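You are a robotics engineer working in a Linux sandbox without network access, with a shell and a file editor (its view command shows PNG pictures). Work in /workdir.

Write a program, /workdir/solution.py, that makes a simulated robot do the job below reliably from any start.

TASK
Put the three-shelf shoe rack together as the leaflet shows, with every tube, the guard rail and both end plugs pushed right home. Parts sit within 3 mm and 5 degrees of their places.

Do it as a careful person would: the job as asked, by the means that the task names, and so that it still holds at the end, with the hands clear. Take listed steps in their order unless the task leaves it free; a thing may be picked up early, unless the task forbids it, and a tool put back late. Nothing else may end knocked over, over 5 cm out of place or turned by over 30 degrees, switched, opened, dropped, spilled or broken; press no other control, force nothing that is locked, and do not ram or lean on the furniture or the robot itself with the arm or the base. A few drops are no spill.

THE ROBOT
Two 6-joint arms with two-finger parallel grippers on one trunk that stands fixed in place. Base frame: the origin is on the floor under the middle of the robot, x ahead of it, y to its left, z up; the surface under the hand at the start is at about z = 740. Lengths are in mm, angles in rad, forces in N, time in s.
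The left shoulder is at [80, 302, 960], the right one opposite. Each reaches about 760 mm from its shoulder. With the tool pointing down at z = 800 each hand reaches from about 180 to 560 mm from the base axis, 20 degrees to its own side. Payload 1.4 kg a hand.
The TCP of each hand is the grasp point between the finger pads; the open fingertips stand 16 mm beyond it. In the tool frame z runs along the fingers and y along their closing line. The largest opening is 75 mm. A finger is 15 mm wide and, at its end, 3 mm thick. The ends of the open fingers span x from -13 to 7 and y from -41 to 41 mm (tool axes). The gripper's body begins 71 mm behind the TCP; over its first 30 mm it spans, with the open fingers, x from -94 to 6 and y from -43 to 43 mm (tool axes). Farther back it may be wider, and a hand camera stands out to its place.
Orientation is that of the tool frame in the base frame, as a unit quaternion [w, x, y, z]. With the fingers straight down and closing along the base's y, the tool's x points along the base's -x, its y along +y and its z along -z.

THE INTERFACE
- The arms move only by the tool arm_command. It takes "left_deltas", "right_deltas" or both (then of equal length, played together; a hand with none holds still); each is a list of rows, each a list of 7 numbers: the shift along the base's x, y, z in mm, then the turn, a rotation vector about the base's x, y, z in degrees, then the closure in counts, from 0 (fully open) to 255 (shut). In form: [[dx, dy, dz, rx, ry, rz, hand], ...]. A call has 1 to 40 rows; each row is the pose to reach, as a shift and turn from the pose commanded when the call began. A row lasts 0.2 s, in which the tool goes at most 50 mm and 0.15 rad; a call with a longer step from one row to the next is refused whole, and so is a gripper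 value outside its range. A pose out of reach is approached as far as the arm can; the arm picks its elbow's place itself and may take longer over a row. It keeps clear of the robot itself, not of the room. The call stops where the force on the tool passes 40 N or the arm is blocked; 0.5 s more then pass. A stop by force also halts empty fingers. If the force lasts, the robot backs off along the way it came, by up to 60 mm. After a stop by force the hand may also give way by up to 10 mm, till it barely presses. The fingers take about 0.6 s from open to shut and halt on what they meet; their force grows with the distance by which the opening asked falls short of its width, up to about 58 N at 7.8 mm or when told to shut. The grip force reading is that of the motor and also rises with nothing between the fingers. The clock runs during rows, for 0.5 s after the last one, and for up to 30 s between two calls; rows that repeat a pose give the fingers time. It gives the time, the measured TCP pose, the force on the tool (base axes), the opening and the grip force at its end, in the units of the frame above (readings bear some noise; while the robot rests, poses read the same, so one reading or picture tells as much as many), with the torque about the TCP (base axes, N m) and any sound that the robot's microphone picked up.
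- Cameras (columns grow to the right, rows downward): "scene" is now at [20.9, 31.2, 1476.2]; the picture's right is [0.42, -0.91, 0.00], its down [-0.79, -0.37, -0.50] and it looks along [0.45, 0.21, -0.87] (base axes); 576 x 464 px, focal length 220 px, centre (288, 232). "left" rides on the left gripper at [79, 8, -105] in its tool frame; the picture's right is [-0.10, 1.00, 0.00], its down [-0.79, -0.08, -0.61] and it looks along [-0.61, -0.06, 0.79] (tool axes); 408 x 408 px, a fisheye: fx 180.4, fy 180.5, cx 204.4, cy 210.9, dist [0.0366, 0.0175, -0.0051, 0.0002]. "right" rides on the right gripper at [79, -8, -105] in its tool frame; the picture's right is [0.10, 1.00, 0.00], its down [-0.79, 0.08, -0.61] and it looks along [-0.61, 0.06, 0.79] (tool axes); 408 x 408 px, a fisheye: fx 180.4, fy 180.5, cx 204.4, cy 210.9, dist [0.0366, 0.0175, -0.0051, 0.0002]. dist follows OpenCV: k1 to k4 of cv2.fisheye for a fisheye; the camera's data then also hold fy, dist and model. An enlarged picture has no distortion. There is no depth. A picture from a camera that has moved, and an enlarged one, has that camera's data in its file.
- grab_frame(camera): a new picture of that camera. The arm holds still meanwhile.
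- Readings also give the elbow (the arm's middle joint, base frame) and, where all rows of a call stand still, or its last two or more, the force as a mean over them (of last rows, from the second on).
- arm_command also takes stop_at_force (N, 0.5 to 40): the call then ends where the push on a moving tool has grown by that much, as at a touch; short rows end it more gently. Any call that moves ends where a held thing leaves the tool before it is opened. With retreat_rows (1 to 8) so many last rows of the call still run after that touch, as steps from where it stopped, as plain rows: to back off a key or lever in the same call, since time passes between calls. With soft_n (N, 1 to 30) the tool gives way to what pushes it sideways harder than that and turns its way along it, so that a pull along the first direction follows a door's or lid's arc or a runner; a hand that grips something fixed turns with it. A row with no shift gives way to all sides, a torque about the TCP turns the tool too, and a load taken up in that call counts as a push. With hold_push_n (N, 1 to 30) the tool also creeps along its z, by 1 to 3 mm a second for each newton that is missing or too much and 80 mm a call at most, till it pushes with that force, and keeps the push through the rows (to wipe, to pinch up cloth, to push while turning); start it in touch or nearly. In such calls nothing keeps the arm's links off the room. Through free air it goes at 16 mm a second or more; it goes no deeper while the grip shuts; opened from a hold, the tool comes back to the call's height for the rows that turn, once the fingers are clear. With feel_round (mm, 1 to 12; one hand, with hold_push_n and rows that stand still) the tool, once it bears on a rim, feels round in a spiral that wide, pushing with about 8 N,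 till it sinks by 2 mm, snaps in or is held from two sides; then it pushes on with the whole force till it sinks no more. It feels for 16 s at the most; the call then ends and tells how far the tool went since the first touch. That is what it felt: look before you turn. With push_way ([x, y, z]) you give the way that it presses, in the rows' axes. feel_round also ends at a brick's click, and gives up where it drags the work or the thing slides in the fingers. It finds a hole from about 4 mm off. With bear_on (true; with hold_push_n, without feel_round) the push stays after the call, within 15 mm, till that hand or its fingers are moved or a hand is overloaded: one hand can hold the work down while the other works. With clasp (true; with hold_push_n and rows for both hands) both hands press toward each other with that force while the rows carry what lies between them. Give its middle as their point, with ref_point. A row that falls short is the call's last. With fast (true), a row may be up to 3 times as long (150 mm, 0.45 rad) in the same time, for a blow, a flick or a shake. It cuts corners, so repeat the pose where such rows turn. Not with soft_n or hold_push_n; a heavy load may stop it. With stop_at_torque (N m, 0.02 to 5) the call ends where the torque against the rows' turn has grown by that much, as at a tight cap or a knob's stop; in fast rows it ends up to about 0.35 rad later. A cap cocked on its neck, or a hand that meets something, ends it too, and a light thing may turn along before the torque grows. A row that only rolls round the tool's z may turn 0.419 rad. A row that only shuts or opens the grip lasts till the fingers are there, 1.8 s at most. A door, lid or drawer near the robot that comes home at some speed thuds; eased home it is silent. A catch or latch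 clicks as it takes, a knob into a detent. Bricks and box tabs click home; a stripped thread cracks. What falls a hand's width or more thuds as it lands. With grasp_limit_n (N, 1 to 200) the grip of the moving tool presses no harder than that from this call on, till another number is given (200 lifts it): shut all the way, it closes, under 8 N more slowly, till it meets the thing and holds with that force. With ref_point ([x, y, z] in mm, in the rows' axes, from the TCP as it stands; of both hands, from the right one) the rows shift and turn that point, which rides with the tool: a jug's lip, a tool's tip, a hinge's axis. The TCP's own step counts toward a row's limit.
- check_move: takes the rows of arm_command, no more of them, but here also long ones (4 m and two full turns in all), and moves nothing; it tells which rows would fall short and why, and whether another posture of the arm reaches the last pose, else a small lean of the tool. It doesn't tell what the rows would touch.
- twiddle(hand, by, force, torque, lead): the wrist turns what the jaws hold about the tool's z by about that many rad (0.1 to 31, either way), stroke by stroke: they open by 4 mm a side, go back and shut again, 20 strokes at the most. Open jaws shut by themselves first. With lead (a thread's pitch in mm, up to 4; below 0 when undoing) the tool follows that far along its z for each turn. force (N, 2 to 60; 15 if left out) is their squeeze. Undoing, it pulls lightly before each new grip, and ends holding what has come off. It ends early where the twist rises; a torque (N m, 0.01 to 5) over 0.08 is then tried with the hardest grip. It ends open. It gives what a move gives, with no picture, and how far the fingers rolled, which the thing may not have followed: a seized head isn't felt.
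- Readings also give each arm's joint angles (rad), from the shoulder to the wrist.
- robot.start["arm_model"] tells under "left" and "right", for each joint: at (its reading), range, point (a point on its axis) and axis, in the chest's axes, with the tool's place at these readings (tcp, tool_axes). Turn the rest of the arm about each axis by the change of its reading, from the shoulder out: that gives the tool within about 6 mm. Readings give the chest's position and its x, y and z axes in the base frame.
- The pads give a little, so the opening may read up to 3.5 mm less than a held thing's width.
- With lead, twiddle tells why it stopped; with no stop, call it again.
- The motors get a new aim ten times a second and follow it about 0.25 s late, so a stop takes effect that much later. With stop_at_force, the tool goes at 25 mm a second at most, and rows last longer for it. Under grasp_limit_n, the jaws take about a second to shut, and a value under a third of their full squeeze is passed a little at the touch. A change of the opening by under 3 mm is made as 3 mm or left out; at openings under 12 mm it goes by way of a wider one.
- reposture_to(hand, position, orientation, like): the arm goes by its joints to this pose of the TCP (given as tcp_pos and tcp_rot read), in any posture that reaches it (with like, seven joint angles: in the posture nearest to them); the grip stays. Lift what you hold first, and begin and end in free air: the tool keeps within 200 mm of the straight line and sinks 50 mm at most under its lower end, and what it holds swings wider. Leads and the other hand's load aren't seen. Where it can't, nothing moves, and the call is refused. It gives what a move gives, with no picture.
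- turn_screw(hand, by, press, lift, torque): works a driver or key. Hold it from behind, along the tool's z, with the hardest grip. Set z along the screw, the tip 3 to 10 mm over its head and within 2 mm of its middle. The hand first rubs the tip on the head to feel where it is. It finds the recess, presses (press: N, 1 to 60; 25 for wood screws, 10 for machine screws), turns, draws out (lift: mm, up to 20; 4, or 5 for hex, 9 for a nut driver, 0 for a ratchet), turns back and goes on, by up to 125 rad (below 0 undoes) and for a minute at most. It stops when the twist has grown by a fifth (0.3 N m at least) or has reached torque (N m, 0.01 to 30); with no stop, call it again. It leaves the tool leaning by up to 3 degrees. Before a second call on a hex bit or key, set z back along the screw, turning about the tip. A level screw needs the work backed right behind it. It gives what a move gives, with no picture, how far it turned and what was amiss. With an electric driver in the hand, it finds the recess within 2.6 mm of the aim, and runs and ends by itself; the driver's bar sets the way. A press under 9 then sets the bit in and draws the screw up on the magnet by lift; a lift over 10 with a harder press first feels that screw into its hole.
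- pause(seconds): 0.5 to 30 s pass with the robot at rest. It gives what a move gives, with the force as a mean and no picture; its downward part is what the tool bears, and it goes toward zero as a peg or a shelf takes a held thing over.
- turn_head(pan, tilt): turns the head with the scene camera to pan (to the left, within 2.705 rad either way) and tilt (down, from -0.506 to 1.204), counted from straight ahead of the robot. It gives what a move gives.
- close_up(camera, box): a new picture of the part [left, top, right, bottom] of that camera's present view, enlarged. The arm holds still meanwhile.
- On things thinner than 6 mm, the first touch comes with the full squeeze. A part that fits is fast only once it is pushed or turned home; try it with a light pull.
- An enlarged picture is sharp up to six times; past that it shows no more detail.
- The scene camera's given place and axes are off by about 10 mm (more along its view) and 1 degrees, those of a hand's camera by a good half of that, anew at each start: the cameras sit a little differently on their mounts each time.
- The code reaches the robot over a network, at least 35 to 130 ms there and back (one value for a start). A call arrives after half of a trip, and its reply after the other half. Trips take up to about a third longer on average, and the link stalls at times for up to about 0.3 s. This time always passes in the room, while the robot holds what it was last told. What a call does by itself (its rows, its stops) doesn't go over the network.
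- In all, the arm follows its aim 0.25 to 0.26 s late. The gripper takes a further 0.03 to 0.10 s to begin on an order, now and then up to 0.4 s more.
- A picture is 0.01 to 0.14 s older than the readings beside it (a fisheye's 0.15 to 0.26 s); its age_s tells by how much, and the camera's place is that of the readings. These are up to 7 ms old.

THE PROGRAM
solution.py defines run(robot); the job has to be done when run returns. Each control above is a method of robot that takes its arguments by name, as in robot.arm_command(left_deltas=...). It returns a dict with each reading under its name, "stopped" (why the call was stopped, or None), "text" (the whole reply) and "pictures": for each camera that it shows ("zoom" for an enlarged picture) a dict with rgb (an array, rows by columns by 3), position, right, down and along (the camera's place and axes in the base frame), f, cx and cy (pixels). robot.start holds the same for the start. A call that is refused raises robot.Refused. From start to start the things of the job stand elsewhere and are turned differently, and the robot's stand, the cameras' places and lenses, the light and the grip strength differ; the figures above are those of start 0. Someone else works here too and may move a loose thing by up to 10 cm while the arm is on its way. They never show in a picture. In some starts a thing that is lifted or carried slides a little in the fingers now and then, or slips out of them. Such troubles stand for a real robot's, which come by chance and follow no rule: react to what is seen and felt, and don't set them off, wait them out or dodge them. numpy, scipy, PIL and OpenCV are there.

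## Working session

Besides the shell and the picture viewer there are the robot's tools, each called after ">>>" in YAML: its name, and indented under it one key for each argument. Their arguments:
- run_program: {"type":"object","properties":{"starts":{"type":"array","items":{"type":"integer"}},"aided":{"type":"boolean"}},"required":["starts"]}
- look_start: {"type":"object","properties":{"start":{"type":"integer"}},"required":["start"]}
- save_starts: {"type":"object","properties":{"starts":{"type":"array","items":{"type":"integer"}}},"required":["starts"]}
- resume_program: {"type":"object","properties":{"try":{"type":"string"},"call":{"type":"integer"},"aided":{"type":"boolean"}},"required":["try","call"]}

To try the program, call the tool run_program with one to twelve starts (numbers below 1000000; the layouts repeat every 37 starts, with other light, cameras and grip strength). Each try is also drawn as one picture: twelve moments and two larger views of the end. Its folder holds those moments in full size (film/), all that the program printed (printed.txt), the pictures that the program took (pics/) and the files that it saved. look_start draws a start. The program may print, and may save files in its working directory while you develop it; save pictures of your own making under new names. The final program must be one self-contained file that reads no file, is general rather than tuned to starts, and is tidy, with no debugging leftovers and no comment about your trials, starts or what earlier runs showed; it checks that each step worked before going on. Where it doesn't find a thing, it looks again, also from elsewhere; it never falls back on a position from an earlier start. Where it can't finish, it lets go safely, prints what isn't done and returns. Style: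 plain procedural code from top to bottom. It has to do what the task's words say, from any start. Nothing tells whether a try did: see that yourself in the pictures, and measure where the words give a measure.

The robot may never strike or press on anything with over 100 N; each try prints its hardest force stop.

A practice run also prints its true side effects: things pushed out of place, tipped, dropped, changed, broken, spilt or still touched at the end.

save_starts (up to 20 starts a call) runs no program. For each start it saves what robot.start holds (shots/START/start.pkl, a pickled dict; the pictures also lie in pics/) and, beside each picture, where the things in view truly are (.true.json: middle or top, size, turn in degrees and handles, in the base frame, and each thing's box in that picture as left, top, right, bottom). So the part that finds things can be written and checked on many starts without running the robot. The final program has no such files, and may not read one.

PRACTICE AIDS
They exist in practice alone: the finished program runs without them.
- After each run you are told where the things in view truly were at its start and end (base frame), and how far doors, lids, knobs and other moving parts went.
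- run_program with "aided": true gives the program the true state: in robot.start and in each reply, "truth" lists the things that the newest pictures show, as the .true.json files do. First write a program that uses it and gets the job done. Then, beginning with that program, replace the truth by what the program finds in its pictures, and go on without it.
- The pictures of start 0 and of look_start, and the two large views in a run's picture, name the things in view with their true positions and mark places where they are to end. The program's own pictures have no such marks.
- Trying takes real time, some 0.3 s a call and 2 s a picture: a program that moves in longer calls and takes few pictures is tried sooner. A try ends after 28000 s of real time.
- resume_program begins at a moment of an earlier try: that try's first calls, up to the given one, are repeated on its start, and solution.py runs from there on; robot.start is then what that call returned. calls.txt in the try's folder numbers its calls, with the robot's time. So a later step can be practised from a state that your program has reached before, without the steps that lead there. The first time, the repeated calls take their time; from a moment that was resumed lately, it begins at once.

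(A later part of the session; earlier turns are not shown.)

```bash
cd /workdir; sed -n 1,420p src/steps.py
```

```text
# ---------------------------------------------------------------- what stands where

PITCH, SOCKET_DEPTH = 167.0, 18.0
TABLE_Z, WALL_Y = 740.0, -460.0


def map_things():
    """Rebuild the boxes that the arms keep clear of."""
    S['boxes'] = {}
    block('table', (100, -900, 600), (1400, 1400, TABLE_Z))
    block('pole', (-60, -45, 0), (30, 45, 1600))
    block('room', (-400, -900, 0), (1400, WALL_Y, 1600))
    x0, x1, y0, y1 = S['work']
    block('beyond', (x1, -900, 0), (1400, 1400, 1500))
    block('right of the work', (x0, -900, 0), (1400, y0, 865))
    x0, x1, y0, y1 = S['board']
    block('board', (x0 + 42, y0, 0), (x1, y1 - 6, BOARD_Z + 27))
    for kind in ('loose', 'rack'):
        for k, T in enumerate(S[kind]):
            box((kind, k), T @ shift(z=-19), (HALF_LENGTH + 8, HALF_WIDTH + 8, 19))
    for k, T in enumerate(S['tubes']):
        box(('tube', k), T @ shift(z=-TUBE_LENGTH / 2), (5, 5, TUBE_LENGTH / 2))
    for k, T in enumerate(S['panels']):
        box(('panel', k), T @ shift(z=-PANEL_HEIGHT / 2), (HALF_WIDTH + 8, 8, PANEL_HEIGHT / 2))
    for T in (S['rail'], S['guard']):
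        if T is not None:
            box('rail', T @ shift(z=-35), (HALF_LENGTH + 15, 5, 40))
    for level, k in S['posts']:
        box(('post', level, k), post_top(level, k) @ shift(z=-TUBE_LENGTH / 2), (5, 5, TUBE_LENGTH / 2))
    for level, end in S['walls']:
        box(('wall', level, end), S['rack'][level] @ shift(end * HALF_LENGTH, 0, PANEL_HEIGHT / 2), (8, HALF_WIDTH + 8, PANEL_HEIGHT / 2))


def named(kind):
    return [name for name in S['boxes'] if name[0] == kind]


def socket(level, k):
    return put(S['rack'][level], SOCKETS[k])


def ends_from_right(level):
    return sorted((-1, 1), key=lambda end: end * S['rack'][level][1, 0])


def end_sockets(level, end):
    """The near and the far socket at one end of a shelf."""
    return sorted((k for k in range(4) if SOCKETS[k, 0] * end > 0), key=lambda k: socket(level, k)[0])


def post_top(level, k):
    return shift(*socket(level, k) + (TUBE_LENGTH - SOCKET_DEPTH) * UP)


def radial(hand, heading, radius, z, pitch, yaw=0.0, roll=0.0):
    """Tool pose given round the arm's foot."""
    a = np.radians(heading)
    p = np.r_[S[hand]['point'][0][:2] + radius * np.array([np.cos(a), np.sin(a)]), z]
    return tool(p, heading + yaw, pitch, roll)


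def park(hand):
    """Take a hand out of the scene camera's way. What it holds stays as upright as it is."""
    heading, arm = 80 if hand == 'left' else 0, S[hand]
    target = radial(hand, heading, 270, 1060, 55)
    if arm['held']:
        R = turn([0, 0, np.radians(heading) - np.arctan2(*where(hand)[1::-1, 2])]) @ where(hand)[:3, :3]
        options = [(0, rigid(R, radial(hand, heading, radius, z, 0)[:3, 3])) for radius in (270, 360, 450) for z in (1060, 1140)]
        target = easiest(options, lambda G, least: ease(hand, [G], arm['gap'], arm['held'], least=least))[0]
    if np.abs(reach(hand, target) - arm['q']).max() > 0.05:
        travel(hand, target)


def board_pictures():
    park('left')
    x0, x1, y0, y1 = S['board']
    return [close_view('scene', [[x, y + dy, z] for x in (x0, x1) for dy in (-75, 75) for z in (760, 916)], 0)
            for y in np.linspace(y0 + 60, y1 - 60, 4)]


def in_hand(part):
    return sum(bool(S[hand]['held']) and S[hand]['held']['own'][2] is part[2] for hand in ('left', 'right'))


def off_rack(point):
    return (np.abs(put(inv(S['rack'][0]), point)[:2]) > [HALF_LENGTH + 15, HALF_WIDTH + 15]).any()


def look_at_board():
    """Find the tubes and the panels that are still to be used."""
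    pictures = board_pictures()
    S['tubes'] = find_tubes(pictures, 8 - len(S['posts']) - in_hand(TUBE_LOAD), lambda p: off_rack(p) and p[0] < S['board'][1] + 110)
    S['panels'] = find_panels(pictures, 4 - len(S['walls']) - in_hand(PANEL_LOAD))
    return pictures


def misses_at(T):
    """How often a grip has failed at this place."""
    return sum(np.linalg.norm(T[:3, 3] - p) < 12 for p in S['missed'])


def survey_table():
    """Find the shelves and the parts on the board. Says whether all were found."""
    shelves = survey_shelves()
    if shelves is None:
        return False
    right, middle, left = shelves
    S.update(rack=[middle], loose=[left, right], spare=left, posts=[], walls=[], rail=None, guard=None, plugs=[], caps=[], missed=[])
    corners = [put(T, SOCKETS) for T in shelves]
    S['work'] = corners[0][:, 0].min() - 60, np.vstack(corners)[:, 0].max() + 90, corners[0][:, 1].min() - 45, corners[2][:, 1].max()
    S['board'] = corners[1][:, 0].min() - 250, corners[1][:, 0].min() - 25, corners[0][:, 1].max() + 80, corners[2][:, 1].min() - 20
    pictures = look_at_board()
    if len(S['tubes']) < 8 or len(S['panels']) < 4:
        return False
    points = np.vstack([T[:3, 3] for T in S['tubes']] + [put(T, [side * HALF_WIDTH, 0, 0]) for T in S['panels'] for side in (-1, 1)])
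    low, high = points.min(0), points.max(0)
    S['rail'] = find_bar(pictures, (low[0] - 110, low[0]), (low[1] + high[1]) / 2 - 18)
    if S['rail'] is None:
        return False
    S['board'] = S['rail'][0, 3] - 15, high[0] + 10, low[1] - 25, high[1] + 15
    map_things()
    return True


def learn_arms():
    """Show each hand's camera the shelves from several postures."""
    middle, left, right = [T @ PRINT_FACE for T in S['rack'] + S['loose']]
    ahead = 0.4 * (middle[0, 3] - 595)
    views = dict(
        left=[(50, 380, 1030, 70, 0, 0, [left, middle]), (35, 520, 1020, 45, 25, -25, [left, middle]),
              (20, 400, 1050, 70, -40, 25, [middle, left]), (0, 520, 1010, 35, 0, 0, [middle, left]),
              (-10, 330, 1030, 60, 35, 30, [middle, left]), (-25, 520, 1000, 50, -30, -30, [right, middle]),
              (-45, 380, 1020, 72, 25, 0, [right, middle]), (-10, 400, 1060, 45, 0, -45, [middle, right])],
        right=[(25, 380, 1030, 70, 0, 0, [right, middle]), (35, 520, 1030, 45, 25, -25, [middle, right]),
               (45, 400, 1040, 70, -40, 25, [right, middle]), (15, 450, 1010, 45, 40, 30, [right, middle]),
               (30, 300, 1000, 50, 0, -35, [right, middle])])
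    for hand in ('right', 'left'):
        for k, (heading, radius, z, pitch, yaw, roll, faces) in enumerate(views[hand]):
            travel(hand, radial(hand, heading, radius + ahead, z, pitch, yaw, roll))
            locate_hand(hand, faces, rough=k < 4)
        park(hand)
    for hand in ('left', 'right'):  # DEV
        x, sd = S[hand]['x'], np.sqrt(np.diag(S[hand]['cov']))  # DEV
        note(hand, 'off', np.degrees(x[OFFSET]), 'mount', x[MOUNT][:3], np.degrees(x[MOUNT][3:]), 'foot', x[FOOT][:3], np.degrees(x[FOOT][3:]))  # DEV


def get_ready():
    """Find all parts, turning the head anew if need be, and learn where the hands truly are."""
    block('not yet seen', (120, -900, 0), (1400, 1400, 920))
    block('room', (-400, -900, 0), (1400, WALL_Y, 1600))
    for hand in ('right', 'left'):
        park(hand)
    for pan, tilt in ((0.42, 0.9), (0.47, 0.95), (0.36, 0.86), (0.52, 0.88), (0.3, 0.97)):
        call('turn_head', pan=pan, tilt=tilt)
        S['scene'] = camera_pose(whole_view('scene'))
        if survey_table():
            return learn_arms()
    raise Failed('not all parts are to be seen')


# ---------------------------------------------------------------- gripping

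def grip(hand, T, G, start, opening, width, check):
    """Go from the tool pose `start` straight to G, on the part at T, and shut the fingers on that width."""
    S['missed'].append(T[:3, 3])
    fingers(hand, opening, 2)
    travel(hand, start)
    if not check():
        raise Failed('a part is no longer where it was')
    settle(hand, start, within=(1.2, 3))
    line(hand, G, 10, touch=True)
    if np.linalg.norm(where(hand)[:3, 3] - G[:3, 3]) < 7:
        settle(hand, G, within=(1.0, 1.2), tries=2)
        if width[0] < fingers(hand, 0) < width[1]:
            return S['missed'].pop()
    note('grip failed', S[hand]['gap'], where(hand)[:3, 3] - G[:3, 3])  # DEV
    fingers(hand, opening)
    line(hand, start, 15)
    raise Failed('the fingers do not get hold of a part')


def let_go(hand, opening):
    S[hand]['held'] = None
    fingers(hand, opening)


def put_down(hand):
    """Leave what the hand holds at a place where it rests safely."""
    arm = S[hand]
    T, _ = easiest([(0, T) for T in arm['held']['rests']],
                   lambda T, least: ease(hand, [tool_for(hand, T), tool_for(hand, shift(z=45) @ T)], 26, least=least))
    travel(hand, tool_for(hand, shift(z=45) @ T), 22)
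    settle(hand, tool_for(hand, shift(z=32) @ T))
    line(hand, tool_for(hand, T), 4, touch=True)
    let_go(hand, 28)
    back_off(hand)


FINGER_CORNER = np.array([7.0, 0, 16])


def corner_at(point, heading, pitch):
    """Tool pose with the fingers' lowest corner at a point."""
    return tool(point, heading, pitch) @ shift(*-FINGER_CORNER)


def press_on(point, force):
    """Push down on a point of the rack with the left hand's shut fingers."""
    options = [(abs(pitch - 50) / 300 + abs(yaw) / 300, corner_at(point, bearing('left', point) + yaw, pitch))
               for pitch in range(10, 81, 10) for yaw in range(-48, 49, 16)]
    G, _ = easiest(options, lambda G, least: ease('left', [G, shift(z=20) @ G], 0, skip=[*named('rack'), *named('post'), *named('wall'), 'rail'], least=least), -0.3)
    if G is None:
        raise Failed('a place to press on is out of reach')
    fingers('left', 0)
    travel('left', shift(z=20) @ G)
    line('left', shift(z=-3) @ G, 4, touch=True)
    press('left', -force * UP, FINGER_CORNER)
    rise('left', 30, 10)


def meeting_place(giver, giving, taking, part, opening, approach):
    """Pose of a part at which one hand can offer it and the other take it, coming from the pose `approach`."""
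    taker = OTHER[giver]

    def rate(T, least):
        worth = ease(giver, [T @ giving, T @ giving @ shift(z=-40)], opening, load(inv(giving), *part), ['other arm'], least, NOTHING)
        if worth > least:
            other = balls(giver, joints_for(giver, T @ giving, 2)[0], opening, None)
            worth = min(worth, ease(taker, [T @ taking, T @ approach], opening, least=least, other=other))
        return worth

    left = taking if taker == 'left' else giving
    heading = np.arctan2(left[1, 2], left[0, 2])
    options = [(abs(yaw + 10) / 300 + abs(y) / 1500 + abs(z - 1000) / 1500 + abs(x - 320) / 1500,
                flat(x, y, z, np.radians(yaw) - heading) @ shift(*-left[:3, 3]))
               for x in range(240, 441, 40) for y in range(-80, 101, 20) for z in range(940, 1101, 40) for yaw in range(-55, 21, 15)]
    T, worth = easiest(options, rate, -0.2)
    if T is None:
        raise Failed('the hands find no place to meet')
    note('meeting', (T @ taking)[:3, 3], np.degrees(yaw_of(T) + heading), worth)  # DEV
    return T


def hand_over(giver, meeting, taking, opening, approach, width, see, rest):
    """Pass what one hand holds to the other, which comes from `approach` and grips at `taking` (poses in the part's frame)."""
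    taker = OTHER[giver]
    travel(giver, tool_for(giver, meeting), 22)
    fingers(taker, opening, 2)
    for _ in range(3):
        see(giver)
        T = held_at(giver)
        travel(taker, T @ approach)
        settle(taker, T @ approach, within=(1.2, 2))
        line(taker, T @ taking, 8, touch=True)
        e = settle(taker, T @ taking, within=(1.0, 1.2), tries=2)
        note('taking', e)  # DEV
        if width[0] < fingers(taker, 0) < width[1]:
            spare = S['spare'][:2, 3]
            take_up(taker, T, S[giver]['held']['own'], [flat(*spare, TABLE_Z, yaw) @ rest for yaw in np.radians(range(0, 360, 15))])
            let_go(giver, opening)
            back_off(giver, 40, 12)
            return park(giver)
        fingers(taker, opening)
        line(taker, T @ approach, 12)
        park(taker)
    raise Failed(f'the {taker} hand does not get hold of the part')


# ---------------------------------------------------------------- the base shelf

SHELF_LOAD = 1.6, np.array([0, 0, -15.0]), np.insert(grid(-201, 201, -103, 103, 33.5, -19).reshape(-1, 3), 3, 19, axis=1)
BAR_WIDTH = (10.0, 16.0)


def bar_grip(end, side, along, pitch):
    """Tool pose on an end bar, in the shelf's frame."""
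    return tool([end * HALF_LENGTH, side * along, -7], 90 * side, pitch)


def find_shelf_near(old):
    """Pose of a level shelf that was last seen at `old`."""
    new = see_shelf_on(old, old[2, 3])
    if new is None:
        park('left')
        for guess in search_print(whole_view('scene'), old[2, 3], old)[:1]:
            new = see_shelf_on(guess, old[2, 3], rough=True)
    if new is None:
        raise Failed('a shelf is not to be seen')
    return levelled(new)


def see_rack():
    """Bring the rack's pose up to date from its uppermost shelf. Says how far it has moved."""
    old = S['rack'][-1]
    new = find_shelf_near(old)
    S['rack'] = [new @ inv(old) @ T for T in S['rack']]
    map_things()
    return np.linalg.norm(put(new, SOCKETS) - put(old, SOCKETS), axis=1).max()


def base_place():
    """Where the base shelf has to lie for the left hand to reach its far sockets, or None if it does."""
    T, foot = S['rack'][0], S['left']['point'][0] + S['left']['x'][FOOT][:3]
    far = np.linalg.norm((put(T, SOCKETS) - foot)[:, :2], axis=1).max()
    beside = max([put(L, SOCKETS)[:, 1].max() for L in S['loose'] if L[1, 3] < T[1, 3]], default=-1e3)
    y = max(foot[1], beside + HALF_LENGTH + 30)
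    x = max(S['board'][1] + HALF_WIDTH + 28, min(T[0, 3], foot[0] + 500))
    place = flat(x, y, RIM_Z, np.copysign(np.pi / 2, yaw_of(T)))
    return place if far > max(655, np.linalg.norm((put(place, SOCKETS) - foot)[:, :2], axis=1).max() + 6) else None


def bring_base_near():
    if S['left']['held']:
        let_go('left', 28)
        rise('left', 45, 15)
    for _ in range(4):
        see_rack()
        T, place = S['rack'][0], base_place()
        if place is None:
            return
        aside = shift(y=place[1, 3] - T[1, 3]) @ flat(*T[:3, 3], yaw_of(place))
        grips = [(abs(along) / 500, bar_grip(end, side, along, pitch)) for end in (-1, 1) for side in (-1, 1)
                 for along in range(-60, 40, 12) for pitch in range(35, 66, 5) if side * T[0, 1] > 0]
        G, worth = easiest(grips, lambda G, least: ease('left', [T @ G, aside @ G, place @ G, shift(z=40) @ T @ G], 28,
                                                        skip=[('rack', 0), 'table'], least=least))
        note('base', twist(T), twist(place), 'grip', twist(G), worth)  # DEV
        if worth < 0:
            raise Failed('no grip on the base shelf is within reach')
        grip('left', T, T @ G, shift(z=40) @ T @ G, 28, BAR_WIDTH, lambda: see_rack() < 3)
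        take_up('left', T, SHELF_LOAD)
        for pose in (T, aside, place):
            line('left', tool_for('left', shift(z=6) @ pose), 12)
        S['left']['held']['weight'] = 0
        line('left', tool_for('left', place), 6, touch=True)
        let_go('left', 28)
        S['rack'] = [place]
        map_things()
        rise('left', 45, 15)
    raise Failed('the base shelf does not come within reach')


# ---------------------------------------------------------------- the tubes

TUBE_LOAD = 0.2, np.array([0, 0, -80.0]), np.insert(np.linspace([0, 0, -5], [0, 0, -160], 12), 3, 6, axis=1)
TUBE_TIP = np.array([0, 0, -TUBE_LENGTH])
TUBE_WIDTH = (7.0, 10.5)


def beside_socket(level, k):
    """Shift from a seated part to a place outside the socket, where the cameras see both its tip and the rim."""
    return shift(*np.sign(SOCKETS[k, 0]) * 20 * S['rack'][level][:3, 0] + (SOCKET_DEPTH + 12) * UP)


def tube_seating(level, k, depth, pitch, least=-9.0):
    """Best tool pose that seats a tube, held `depth` under its top at this pitch, in socket k, and its worth."""
    mouth, top = socket(level, k), post_top(level, k)[:3, 3]
    out, view = bearing('left', mouth), np.degrees(np.arctan2(*(mouth - S['scene'][:3, 3])[1::-1]))

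    def rate(G, least):
        hover = beside_socket(level, k) @ G
        sight = 0.6 + 0.4 * max(-1.2, in_sight('left', hover, mouth, [('rack', level), 'board']))
        return min(ease('left', [hover, G, G @ shift(z=-45)], 24, least=least), 1) * sight if sight > least else -9

    return easiest([(abs(yaw) / 300 + max(0, 30 - abs(out + yaw - view)) / 60, tool(top - depth * UP, out + yaw, pitch))
                    for yaw in (0, -12, 12, -24, 24, -40, 40, 55)], rate, least)


def plan_tube(level, k):
    """Which tube to take for socket k, with what tool pose, and how far under its top."""
    order = [(T[0, 3] if level else -T[1, 3]) for T in S['tubes']]
    plans = {}

    def rate_pick(option, least):
        n, G, depth = option
        return ease('left', [G, shift(z=depth + 24) @ G, shift(z=TUBE_LENGTH + 20) @ G], 24, skip=[('tube', n)], least=least)

    def rate(option, least):
        depth, pitch = option
        place, placing = tube_seating(level, k, depth, pitch, least)
        if place is None:
            return -9
        picks = [(abs(yaw) / 400 + (order[n] - min(order)) / 250 + 0.3 * misses_at(T),
                  (n, tool(T[:3, 3] - depth * UP, bearing('left', T[:3, 3]) + yaw, pitch), depth))
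                 for n, T in enumerate(S['tubes']) for yaw in (0, -15, 15, -30, 30, -45, 45, -60, 60)]
        plans[option], picking = easiest(picks, rate_pick, least)
        return min(placing, picking) if plans[option] else -9

    best, worth = easiest([(abs(pitch - 50) / 300 + (depth - 32) / 300, (depth, pitch)) for depth in (32, 45, 53, 60, 70)
                           for pitch in range(5, 70, 5)], rate, -0.8)
    note('plan tube', level, k, best, worth)  # DEV
    if best is None:
        raise Failed('no tube is found that can be brought to a socket')
    return plans[best]


def rod_is_there(T, radius, skip):
    """Check a standing tube or sleeve (its top at T) with the hand's camera, and let the arm learn from it."""
    picture = close_view('left', put(T, [[0, 0, 6], [0, 0, -55]]), 14)
    for doubt in (1.5, 3.5):
        belief = dict(T=T, cov=spread(doubt, [1.5, 1.5, 0.01]))
        if see_sides(belief, picture, [0, 0, -6], [0, 0, -60], radius, skip):
            if see_end(belief, picture, np.zeros(3), UP, radius, skip) and np.linalg.norm(belief['T'][:3, 3] - T[:3, 3]) < 3:
                learn_point('left', picture, T[:3, 3], belief['T'][:3, 3])
            told('there', belief, T)  # DEV
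            return True
    told('there', belief, T)  # DEV
    return False


def see_tube_over(level, k):
    """Measure the held tube against a socket, with the hand's camera and the scene camera."""
    T, mouth, skip = held_at('left'), socket(level, k), [('rack', level)]
    near = close_view('left', [mouth - 3 * UP, put(T, [0, 0, -115])], 14)
    far = close_view('scene', [mouth, put(T, [0, 0, -60])], 22)
    sight_mouth('left', near, mouth, SOCKET_MOUTH)
    beliefs = []
    for slid in (1, 2.5):
        belief = held_belief('left', slid * np.array([3, 2, 3]), [0.7, 2 * slid, 0.7])
```

```bash
cd /workdir; sed -n 420,800p src/steps.py
```

```text
        belief = held_belief('left', slid * np.array([3, 2, 3]), [0.7, 2 * slid, 0.7])
        T = belief['T']  # DEV
        seen = [see_sides(belief, near, [0, 0, -155], [0, 0, -112], TUBE_RADIUS, skip),
                see_end(belief, near, TUBE_TIP, -UP, TUBE_RADIUS, skip, plain=True)]
        add_arm_doubt(belief, 'left')
        seen += [see_sides(belief, far, [0, 0, -155], [0, 0, -60], TUBE_RADIUS, skip),
                 see_end(belief, far, TUBE_TIP, -UP, TUBE_RADIUS, skip, plain=True)]
        told('tube', belief, T, TUBE_TIP)  # DEV
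        beliefs.append((sum(seen), belief))
        if seen[0] and seen[2] and (seen[1] or seen[3]):
            break
    seen_held('left', max(beliefs, key=lambda b: b[0])[1]['T'])
    held_truth('tube', [0, 0, -82.5])  # DEV


def upright_at(T, point, own=(0, 0, 0)):
    """The pose T, stood upright by the least turn and moved so that its own point lies at `point`."""
    T = rigid(turn(np.cross(T[:3, 2], UP)) @ T[:3, :3])
    return shift(*point - put(T, own)) @ T


def insert_tube(level, k):
    """Lower the held tube into socket k till it stands on the socket's floor."""
    for offset in ((0, 0), (0, 0), (3.5, 0), (-3.5, 0), (0, 3.5), (0, -3.5)):
        if see_rack() > 8:
            raise Failed('the rack has been moved')
        see_tube_over(level, k)
        mouth, tip = socket(level, k) + [*offset, 0], put(S['left']['held']['pose'], TUBE_TIP)
        at_mouth = tool_for('left', upright_at(held_at('left'), mouth, TUBE_TIP))
        line('left', shift(z=9) @ at_mouth, 6)
        e = settle('left', shift(z=6) @ at_mouth, tip)
        line('left', shift(z=-14) @ at_mouth, 3.5, touch=True)
        depth = mouth[2] - put(where('left'), tip)[2]
        note('insert', e, put(where('left'), tip) - mouth)  # DEV
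        if depth > 6:
            line('left', shift(z=-SOCKET_DEPTH - 7) @ at_mouth, 5, touch=True)
            depth = mouth[2] - put(where('left'), tip)[2]
            note('  deeper', put(where('left'), tip) - mouth)  # DEV
            if abs(depth - SOCKET_DEPTH) < 5:
                return
        line('left', shift(z=12) @ at_mouth, 8)
        line('left', beside_socket(level, k) @ shift(z=-SOCKET_DEPTH) @ at_mouth, 8)
    raise Failed('a tube does not go into its socket')


def take_tube(level, k):
    n, G, depth = plan_tube(level, k)
    T = S['tubes'][n]
    grip('left', T, G, shift(z=depth + 24) @ G, 24, TUBE_WIDTH, lambda: rod_is_there(T, TUBE_RADIUS, [('tube', n)]))
    del S['tubes'][n]
    take_up('left', T, TUBE_LOAD)
    line('left', shift(z=35) @ where('left'), 12)
    line('left', shift(z=TUBE_LENGTH + 20) @ G, 30)


def place_tube(level, k):
    if not S['left']['held']:
        take_tube(level, k)
    G = inv(S['left']['held']['pose'])
    place, _ = tube_seating(level, k, -G[2, 3], np.degrees(np.arcsin(-G[2, 2])))
    travel('left', beside_socket(level, k) @ place)
    insert_tube(level, k)
    line('left', shift(z=0.5) @ where('left'), 5, touch=True)
    let_go('left', 24)
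    S['posts'].append((level, k))
    map_things()
    back_off('left')


def see_post(level, k):
    """Where the top of the tube in socket k is, if that shows, and whether its shaft shows."""
    T, skip = post_top(level, k), [('post', level, k), *named('wall')]
    picture = close_view('scene', put(T, [[0, 0, 0], [0, 0, -60]]), 20)
    belief = dict(T=T, cov=spread([2, 2, 0.05], 0.3))
    top = belief['T'][:3, 3] if see_mouth(belief, picture, np.zeros(3), TUBE_MOUTH, skip) else None
    shaft = see_sides(belief, picture, [0, 0, -8], [0, 0, -40], TUBE_RADIUS, skip)
    told('post', belief, T)  # DEV
    return top, shaft


def count_posts(level):
    """Bring up to date which sockets of a shelf hold a tube."""
    for k in range(4):
        top, shaft = see_post(level, k)
        if top is not None and shaft and (level, k) not in S['posts']:
            S['posts'].append((level, k))
        if top is None and not shaft and (level, k) in S['posts']:
            S['posts'].remove((level, k))
    map_things()


def place_tubes(level):
    for k in [k for end in ends_from_right(level) for k in end_sockets(level, end)[::-1]]:
        if (level, k) not in S['posts']:
            place_tube(level, k)
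    park('left')
    see_rack()
    count_posts(level)
    if len(S['posts']) < 4 * level + 4:
        raise Failed('a tube does not stand in its socket')


# ---------------------------------------------------------------- the panels

PANEL_LOAD = 0.6, np.array([0, 0, -60.0]), np.insert(grid(-112, 112, -112, -10, 17).reshape(-1, 3)[:, [0, 2, 1]], 3, 10, axis=1)
NEAR_SLEEVE, FAR_SLEEVE = np.array([-HALF_WIDTH, 0, 0]), np.array([HALF_WIDTH, 0, 0])
SLEEVE_DOWN = np.array([0, 0, -PANEL_HEIGHT])
SLEEVE_WIDTH = (12.0, 17.0)
PANEL_HOVER = 22.0
SLEEVE_APPROACH = shift(z=-42)


def panel_between(near, far):
    """Pose of an upright panel whose sleeves' lower ends are at these points."""
    return flat(*(near + far) / 2 - SLEEVE_DOWN, np.arctan2(*(far - near)[1::-1]))


def see_standing_panel(n):
    """Exact pose of a panel on the board, which may lean."""
    T, skip = S['panels'][n], named('panel')
    picture = close_view('scene', put(T, [NEAR_SLEEVE, FAR_SLEEVE, NEAR_SLEEVE + SLEEVE_DOWN]), 20)
    belief = dict(T=T, cov=spread([2, 2, 0.5], [4, 0.1, 1]))
    seen = [see_mouth(belief, picture, sleeve, SLEEVE_MOUTH, skip) for sleeve in (NEAR_SLEEVE, FAR_SLEEVE)]
    see_sides(belief, picture, NEAR_SLEEVE - 12 * UP, NEAR_SLEEVE - 100 * UP, SLEEVE_RADIUS, list(S['boxes']))
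    told('standing', belief, T)  # DEV
    if not any(seen):
        raise Failed('a panel is no longer where it was')
    return belief['T']


def plan_panel(seat):
    """Which panel to take, and the tool's pose in its frame, for a panel that is to sit at `seat`.
    The outer panels go first: only the inner ones allow the flat grip that the upper level needs."""
    hover = shift(z=TUBE_LENGTH - SOCKET_DEPTH + PANEL_HOVER) @ seat
    rows = [T[0, 3] for T in S['panels']]
    wanted = (min if len(rows) == 3 else max)(rows, default=0)

    def rate(option, least):
        n, G = option
        T = S['panels'][n]
        placing = ease('left', [hover @ G, seat @ G, seat @ G @ shift(z=-45)], 26, skip=named('post'), least=least)
        return min(placing, ease('left', [T @ G, T @ G @ SLEEVE_APPROACH, shift(z=38) @ T @ G], 22, skip=named('panel'), least=least)) if placing > least else -9

    grips = [(abs(pitch - 45) / 300 + depth / 400 - yaw / 100, tool(NEAR_SLEEVE - depth * UP, yaw, pitch) @ shift(z=yaw / 4))
             for pitch in range(20, 70, 5) for depth in (13, 35, 50, 62) for yaw in (0, -6, -11, -15)]
    best, worth = easiest([(cost + abs(wanted - T[0, 3]) / 80, (n, G)) for n, T in enumerate(S['panels']) for cost, G in grips], rate, -0.5)
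    if best is None:
        raise Failed('no panel is found that can be brought to the rack')
    note('plan panel', best[0], np.degrees(np.arcsin(-best[1][2, 2])), np.degrees(np.arctan2(best[1][1, 2], best[1][0, 2])), best[1][:3, 3], worth)  # DEV
    return best


def see_panel_over(near):
    """Measure the held panel against the top of the near tube."""
    T, skip = held_at('left'), named('post')
    close = close_view('left', [near, put(T, NEAR_SLEEVE - 60 * UP)], 14)
    whole = close_view('scene', put(T, [NEAR_SLEEVE - 30 * UP, FAR_SLEEVE, NEAR_SLEEVE + SLEEVE_DOWN, FAR_SLEEVE + SLEEVE_DOWN]), 25)
    sight_mouth('left', close, near, TUBE_MOUTH)
    belief = held_belief('left', [2.5, 2, 2.5], [1, 1.5, 1])
    T = belief['T']  # DEV
    see_sides(belief, close, NEAR_SLEEVE - 115 * UP, NEAR_SLEEVE - 60 * UP, SLEEVE_RADIUS, skip)
    see_end(belief, close, NEAR_SLEEVE + SLEEVE_DOWN, -UP, SLEEVE_RADIUS, skip)
    add_arm_doubt(belief, 'left')
    for sleeve in (NEAR_SLEEVE, FAR_SLEEVE):
        see_sides(belief, whole, sleeve - 115 * UP, sleeve - 12 * UP, SLEEVE_RADIUS, skip)
    see_end(belief, whole, NEAR_SLEEVE + SLEEVE_DOWN, -UP, SLEEVE_RADIUS, skip)
    told('panel', belief, T, NEAR_SLEEVE + SLEEVE_DOWN, FAR_SLEEVE + SLEEVE_DOWN)  # DEV
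    seen_held('left', belief['T'])
    held_truth('panel', [0, 0, -61])  # DEV


def slide_panel_on(near, far):
    """Thread the held panel's sleeves over two tubes, the near one first."""
    level_pose = panel_between(near, far)
    tilted = about(near, level_pose[:3, 1] * -0.03) @ level_pose
    for _ in range(3):
        see_panel_over(near)
        tip = put(S['left']['held']['pose'], NEAR_SLEEVE + SLEEVE_DOWN)
        line('left', tool_for('left', shift(z=6) @ tilted), 8)
        e = settle('left', tool_for('left', shift(z=4) @ tilted), tip, within=(0.6, 2))
        note('panel above', e, put(held_at('left'), FAR_SLEEVE + SLEEVE_DOWN) - far)  # DEV
        for depth, pose in ((6, tilted), (25, level_pose)):
            line('left', tool_for('left', shift(z=-depth) @ pose), 3, touch=True)
            note('panel down', depth, put(held_at('left'), NEAR_SLEEVE + SLEEVE_DOWN) - near, put(held_at('left'), FAR_SLEEVE + SLEEVE_DOWN) - far)  # DEV
        if put(held_at('left'), [NEAR_SLEEVE + SLEEVE_DOWN, FAR_SLEEVE + SLEEVE_DOWN])[:, 2].max() < near[2] - 15:
            return
        line('left', tool_for('left', shift(z=PANEL_HOVER) @ level_pose), 8)
    raise Failed('a panel does not go over its tubes')


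def panel_seat(level, end):
    return panel_between(*[socket(level, k) for k in end_sockets(level, end)])


def see_wall(level, end):
    """Pose of the panel at one end of a shelf, and for each sleeve whether it is right down round its tube."""
    T, skip = panel_seat(level, end), list(S['boxes'])
    picture = close_view('scene', put(T, [NEAR_SLEEVE, FAR_SLEEVE, NEAR_SLEEVE + SLEEVE_DOWN]), 25)
    belief = dict(T=T, cov=carried(spread([0.7, 0.7, 3], [0.3, 0.3, 2.5]), shift(HALF_WIDTH)))
    see_end(belief, picture, NEAR_SLEEVE + SLEEVE_DOWN, -UP, SLEEVE_RADIUS, skip)
    down = belief['T'][2, 3] < T[2, 3] + 4.5
    see_sides(belief, picture, 0.8 * NEAR_SLEEVE, 0.88 * FAR_SLEEVE, 1.5, skip, 0.7)
    rims = []
    for top in put(T, [NEAR_SLEEVE, FAR_SLEEVE]):
        front = flat(*top, np.arctan2(*(S['scene'][:3, 3] - top)[1::-1]))
        rims.append(blueness(picture, put(front, grid(5.5, 7.5, -3.5, 3.5, 1, 0.5))))
    note('  rims', np.array(rims))  # DEV
    told('wall', belief, T, NEAR_SLEEVE, FAR_SLEEVE)  # DEV
    return belief['T'], [down and rim > 0.4 for rim in rims]


def lift_panel(T, G, skip):
    """Take the panel at T by its near sleeve and lift it off what it stands on."""
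    grip('left', T, T @ G, T @ G @ SLEEVE_APPROACH, 22, SLEEVE_WIDTH, lambda: rod_is_there(T @ shift(*NEAR_SLEEVE), SLEEVE_RADIUS, skip))
    take_up('left', T, PANEL_LOAD)
    line('left', shift(z=35) @ T @ G, 10)
    rise('left', TUBE_LENGTH - SOCKET_DEPTH + PANEL_HOVER - 35, 25)


def tube_tops(level, end):
    """The tops of the near and the far tube at one end of a shelf."""
    seen = [(see_post(level, k)[0], post_top(level, k)[:3, 3]) for k in end_sockets(level, end)]
    return [planned if top is None else top for top, planned in seen]


def place_panel(level, end):
    near, far = tube_tops(level, end)
    if not S['left']['held']:
        n, G = plan_panel(panel_seat(level, end))
        lift_panel(see_standing_panel(n), G, named('panel'))
        del S['panels'][n]
    for _ in range(3):
        map_things()
        G = inv(S['left']['held']['pose'])
        travel('left', shift(z=PANEL_HOVER) @ panel_between(near, far) @ G)
        slide_panel_on(near, far)
        line('left', tool_for('left', shift(z=-3) @ panel_seat(level, end)), 15, touch=True)
        note('panel seated', (put(held_at('left'), [NEAR_SLEEVE, FAR_SLEEVE]) - put(panel_seat(level, end), [NEAR_SLEEVE, FAR_SLEEVE])).ravel())  # DEV
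        let_go('left', 26)
        S['walls'].append((level, end))
        map_things()
        back_off('left')
        park('left')
        see_rack()
        T, sleeves_down = see_wall(level, end)
        if all(sleeves_down):
            return
        note('MISHAP panel is not down', sleeves_down)  # DEV
        near, far = tube_tops(level, end)
        S['walls'].remove((level, end))
        lift_panel(T, G, named('wall') + named('post'))
    raise Failed('a panel does not go over both its tubes')


def place_panels(level):
    for end in ends_from_right(level):
        if (level, end) not in S['walls']:
            place_panel(level, end)


# ---------------------------------------------------------------- the upper shelves

def see_loose_shelf(n):
    """Bring a loose shelf's pose up to date. Says how far it has moved."""
    old = S['loose'][n]
    new = find_shelf_near(old)
    S['loose'][n] = new
    map_things()
    return np.linalg.norm(put(new, SOCKETS) - put(old, SOCKETS), axis=1).max()


def see_held_shelf(hand, rough=False):
    T = see_shelf(held_at(hand), spread(12, 3), rough)
    if T is None and not rough:
        return see_held_shelf(hand, True)
    if T is not None:
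        note('held shelf', twist(inv(held_at(hand)) @ T) * [1, 1, 1, 57.3, 57.3, 57.3])  # DEV
        seen_held(hand, T)
    return T is not None


def shelf_seat(level):
    return shift(z=PITCH) @ S['rack'][level - 1]


def corner_misses(T, target):
    return put(T, SOCKETS) - put(target, SOCKETS)


def lift_shelf(hand, G):
    """Take the next loose shelf by an end bar and lift it off the table."""
    T = S['loose'][0]
    grip(hand, T, T @ G, shift(z=40) @ T @ G, 28, BAR_WIDTH, lambda: see_loose_shelf(0) < 3)
    del S['loose'][0]
    take_up(hand, T, SHELF_LOAD)
    line(hand, tool_for(hand, shift(z=3) @ T), 2)
    line(hand, tool_for(hand, shift(z=60) @ T), 12)
    see_held_shelf(hand, True)


def fetch_shelf(grips, rate_placing):
    """Lift the next loose shelf with the right hand and pass it to the left one, on the same end bar."""
    T, side = S['loose'][0], np.sign(S['rack'][0][0, 1])
    picks = [((82 - pitch) / 60, bar_grip(end, side, 68 + (82 - pitch) / 3, pitch)) for end in (-1, 1) for pitch in (70, 76, 82)]
    giving, worth = easiest(picks, lambda G, least: ease('right', [T @ G, shift(z=120) @ T @ G], 28, skip=[('loose', 0)], least=least), -0.2)
    if giving is None:
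        raise Failed('neither hand can take the shelf')
    taking, w2 = easiest([(cost, G) for cost, G in grips if G[0, 3] * giving[0, 3] > 0 and side * G[1, 3] <= -60], rate_placing)
    note('fetch', twist(giving), worth, twist(taking), np.degrees(np.arcsin(-taking[2, 2])), w2)  # DEV
    approach = shift(y=-10 * side, z=35) @ taking
    meeting = meeting_place('right', giving, taking, SHELF_LOAD, 28, approach)
    lift_shelf('right', giving)
    hand_over('right', meeting, taking, 28, approach, BAR_WIDTH, see_held_shelf, shift(z=RIM_Z - TABLE_Z))


def lower_shelf(level):
    """Set the held shelf on the four tubes below it, so that every corner goes down."""
    seat = shelf_seat(level)
    above = shift(z=SOCKET_DEPTH + 6) @ seat
    for _ in range(3):
        for _ in range(5):
            see_held_shelf('left')
            misses = corner_misses(held_at('left'), above)
            note('shelf misses', misses.T.ravel())  # DEV
            if np.abs(misses[:, :2]).max() < 1.5 and np.abs(misses[:, 2]).max() < 3:
                break
            line('left', tool_for('left', above), min(8, 0.5 + np.abs(misses).max() / 3))
        line('left', tool_for('left', shift(z=8) @ seat), 2.5, touch=True)
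        S['left']['held']['weight'] = 0
        line('left', tool_for('left', shift(z=-6) @ seat), 2.5, touch=True)
        see_held_shelf('left')
        misses = corner_misses(held_at('left'), seat)
        note('shelf down', misses.T.ravel())  # DEV
        if misses[:, 2].max() < 10:
            return
        line('left', tool_for('left', shift(z=15) @ above), 4)
    raise Failed('a shelf does not go onto its tubes')


def take_shelf(hover, seat):
    if not S['loose']:
        raise Failed('a shelf is not to be found')
    see_loose_shelf(0)
    T = S['loose'][0]
    grips = [(abs(along + 30) / 400 + abs(pitch - 40) / 300, bar_grip(end, np.sign(seat[0, 1]), along, pitch)) for end in (-1, 1)
             for along in range(-70, 40, 10) for pitch in range(15, 66, 3) if (along + 106) * np.tan(np.radians(pitch)) > 17]

    def rate_placing(G, least):
        return ease('left', [hover @ G, seat @ G], 28, least=least)

    def rate_direct(G, least):
        return min(rate_placing(G, least), ease('left', [T @ G, shift(z=60) @ T @ G], 28, skip=[('loose', 0), 'table'], least=least))

    G, worth = easiest(grips, rate_direct, -0.3)
    if G is not None: note('shelf grip', twist(G), np.degrees(np.arcsin(-G[2, 2])), worth)  # DEV
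    if G is None:
        fetch_shelf(grips, rate_placing)
    else:
        lift_shelf('left', G)


def seat_shelf(level):
    """Check that every corner of a shelf is right down on its tube, and press on one that is not."""
    for _ in range(4):
        park('left')
        T = see_shelf(S['rack'][level], spread(10, 2))
        if T is None:
            raise Failed('a shelf is not where it was put')
        heights = corner_misses(T, S['rack'][level])[:, 2]
        note('shelf sits', corner_misses(T, S['rack'][level]).T.ravel())  # DEV
        if heights.max() < 2.5:
            return
        press_on(put(T, SOCKETS[heights.argmax()]), 15)
    raise Failed('a shelf does not go right down')


def place_shelf(level):
    if len(S['rack']) == level:
        seat = shelf_seat(level)
        hover = shift(z=SOCKET_DEPTH + 30) @ seat
        if not S['left']['held']:
```

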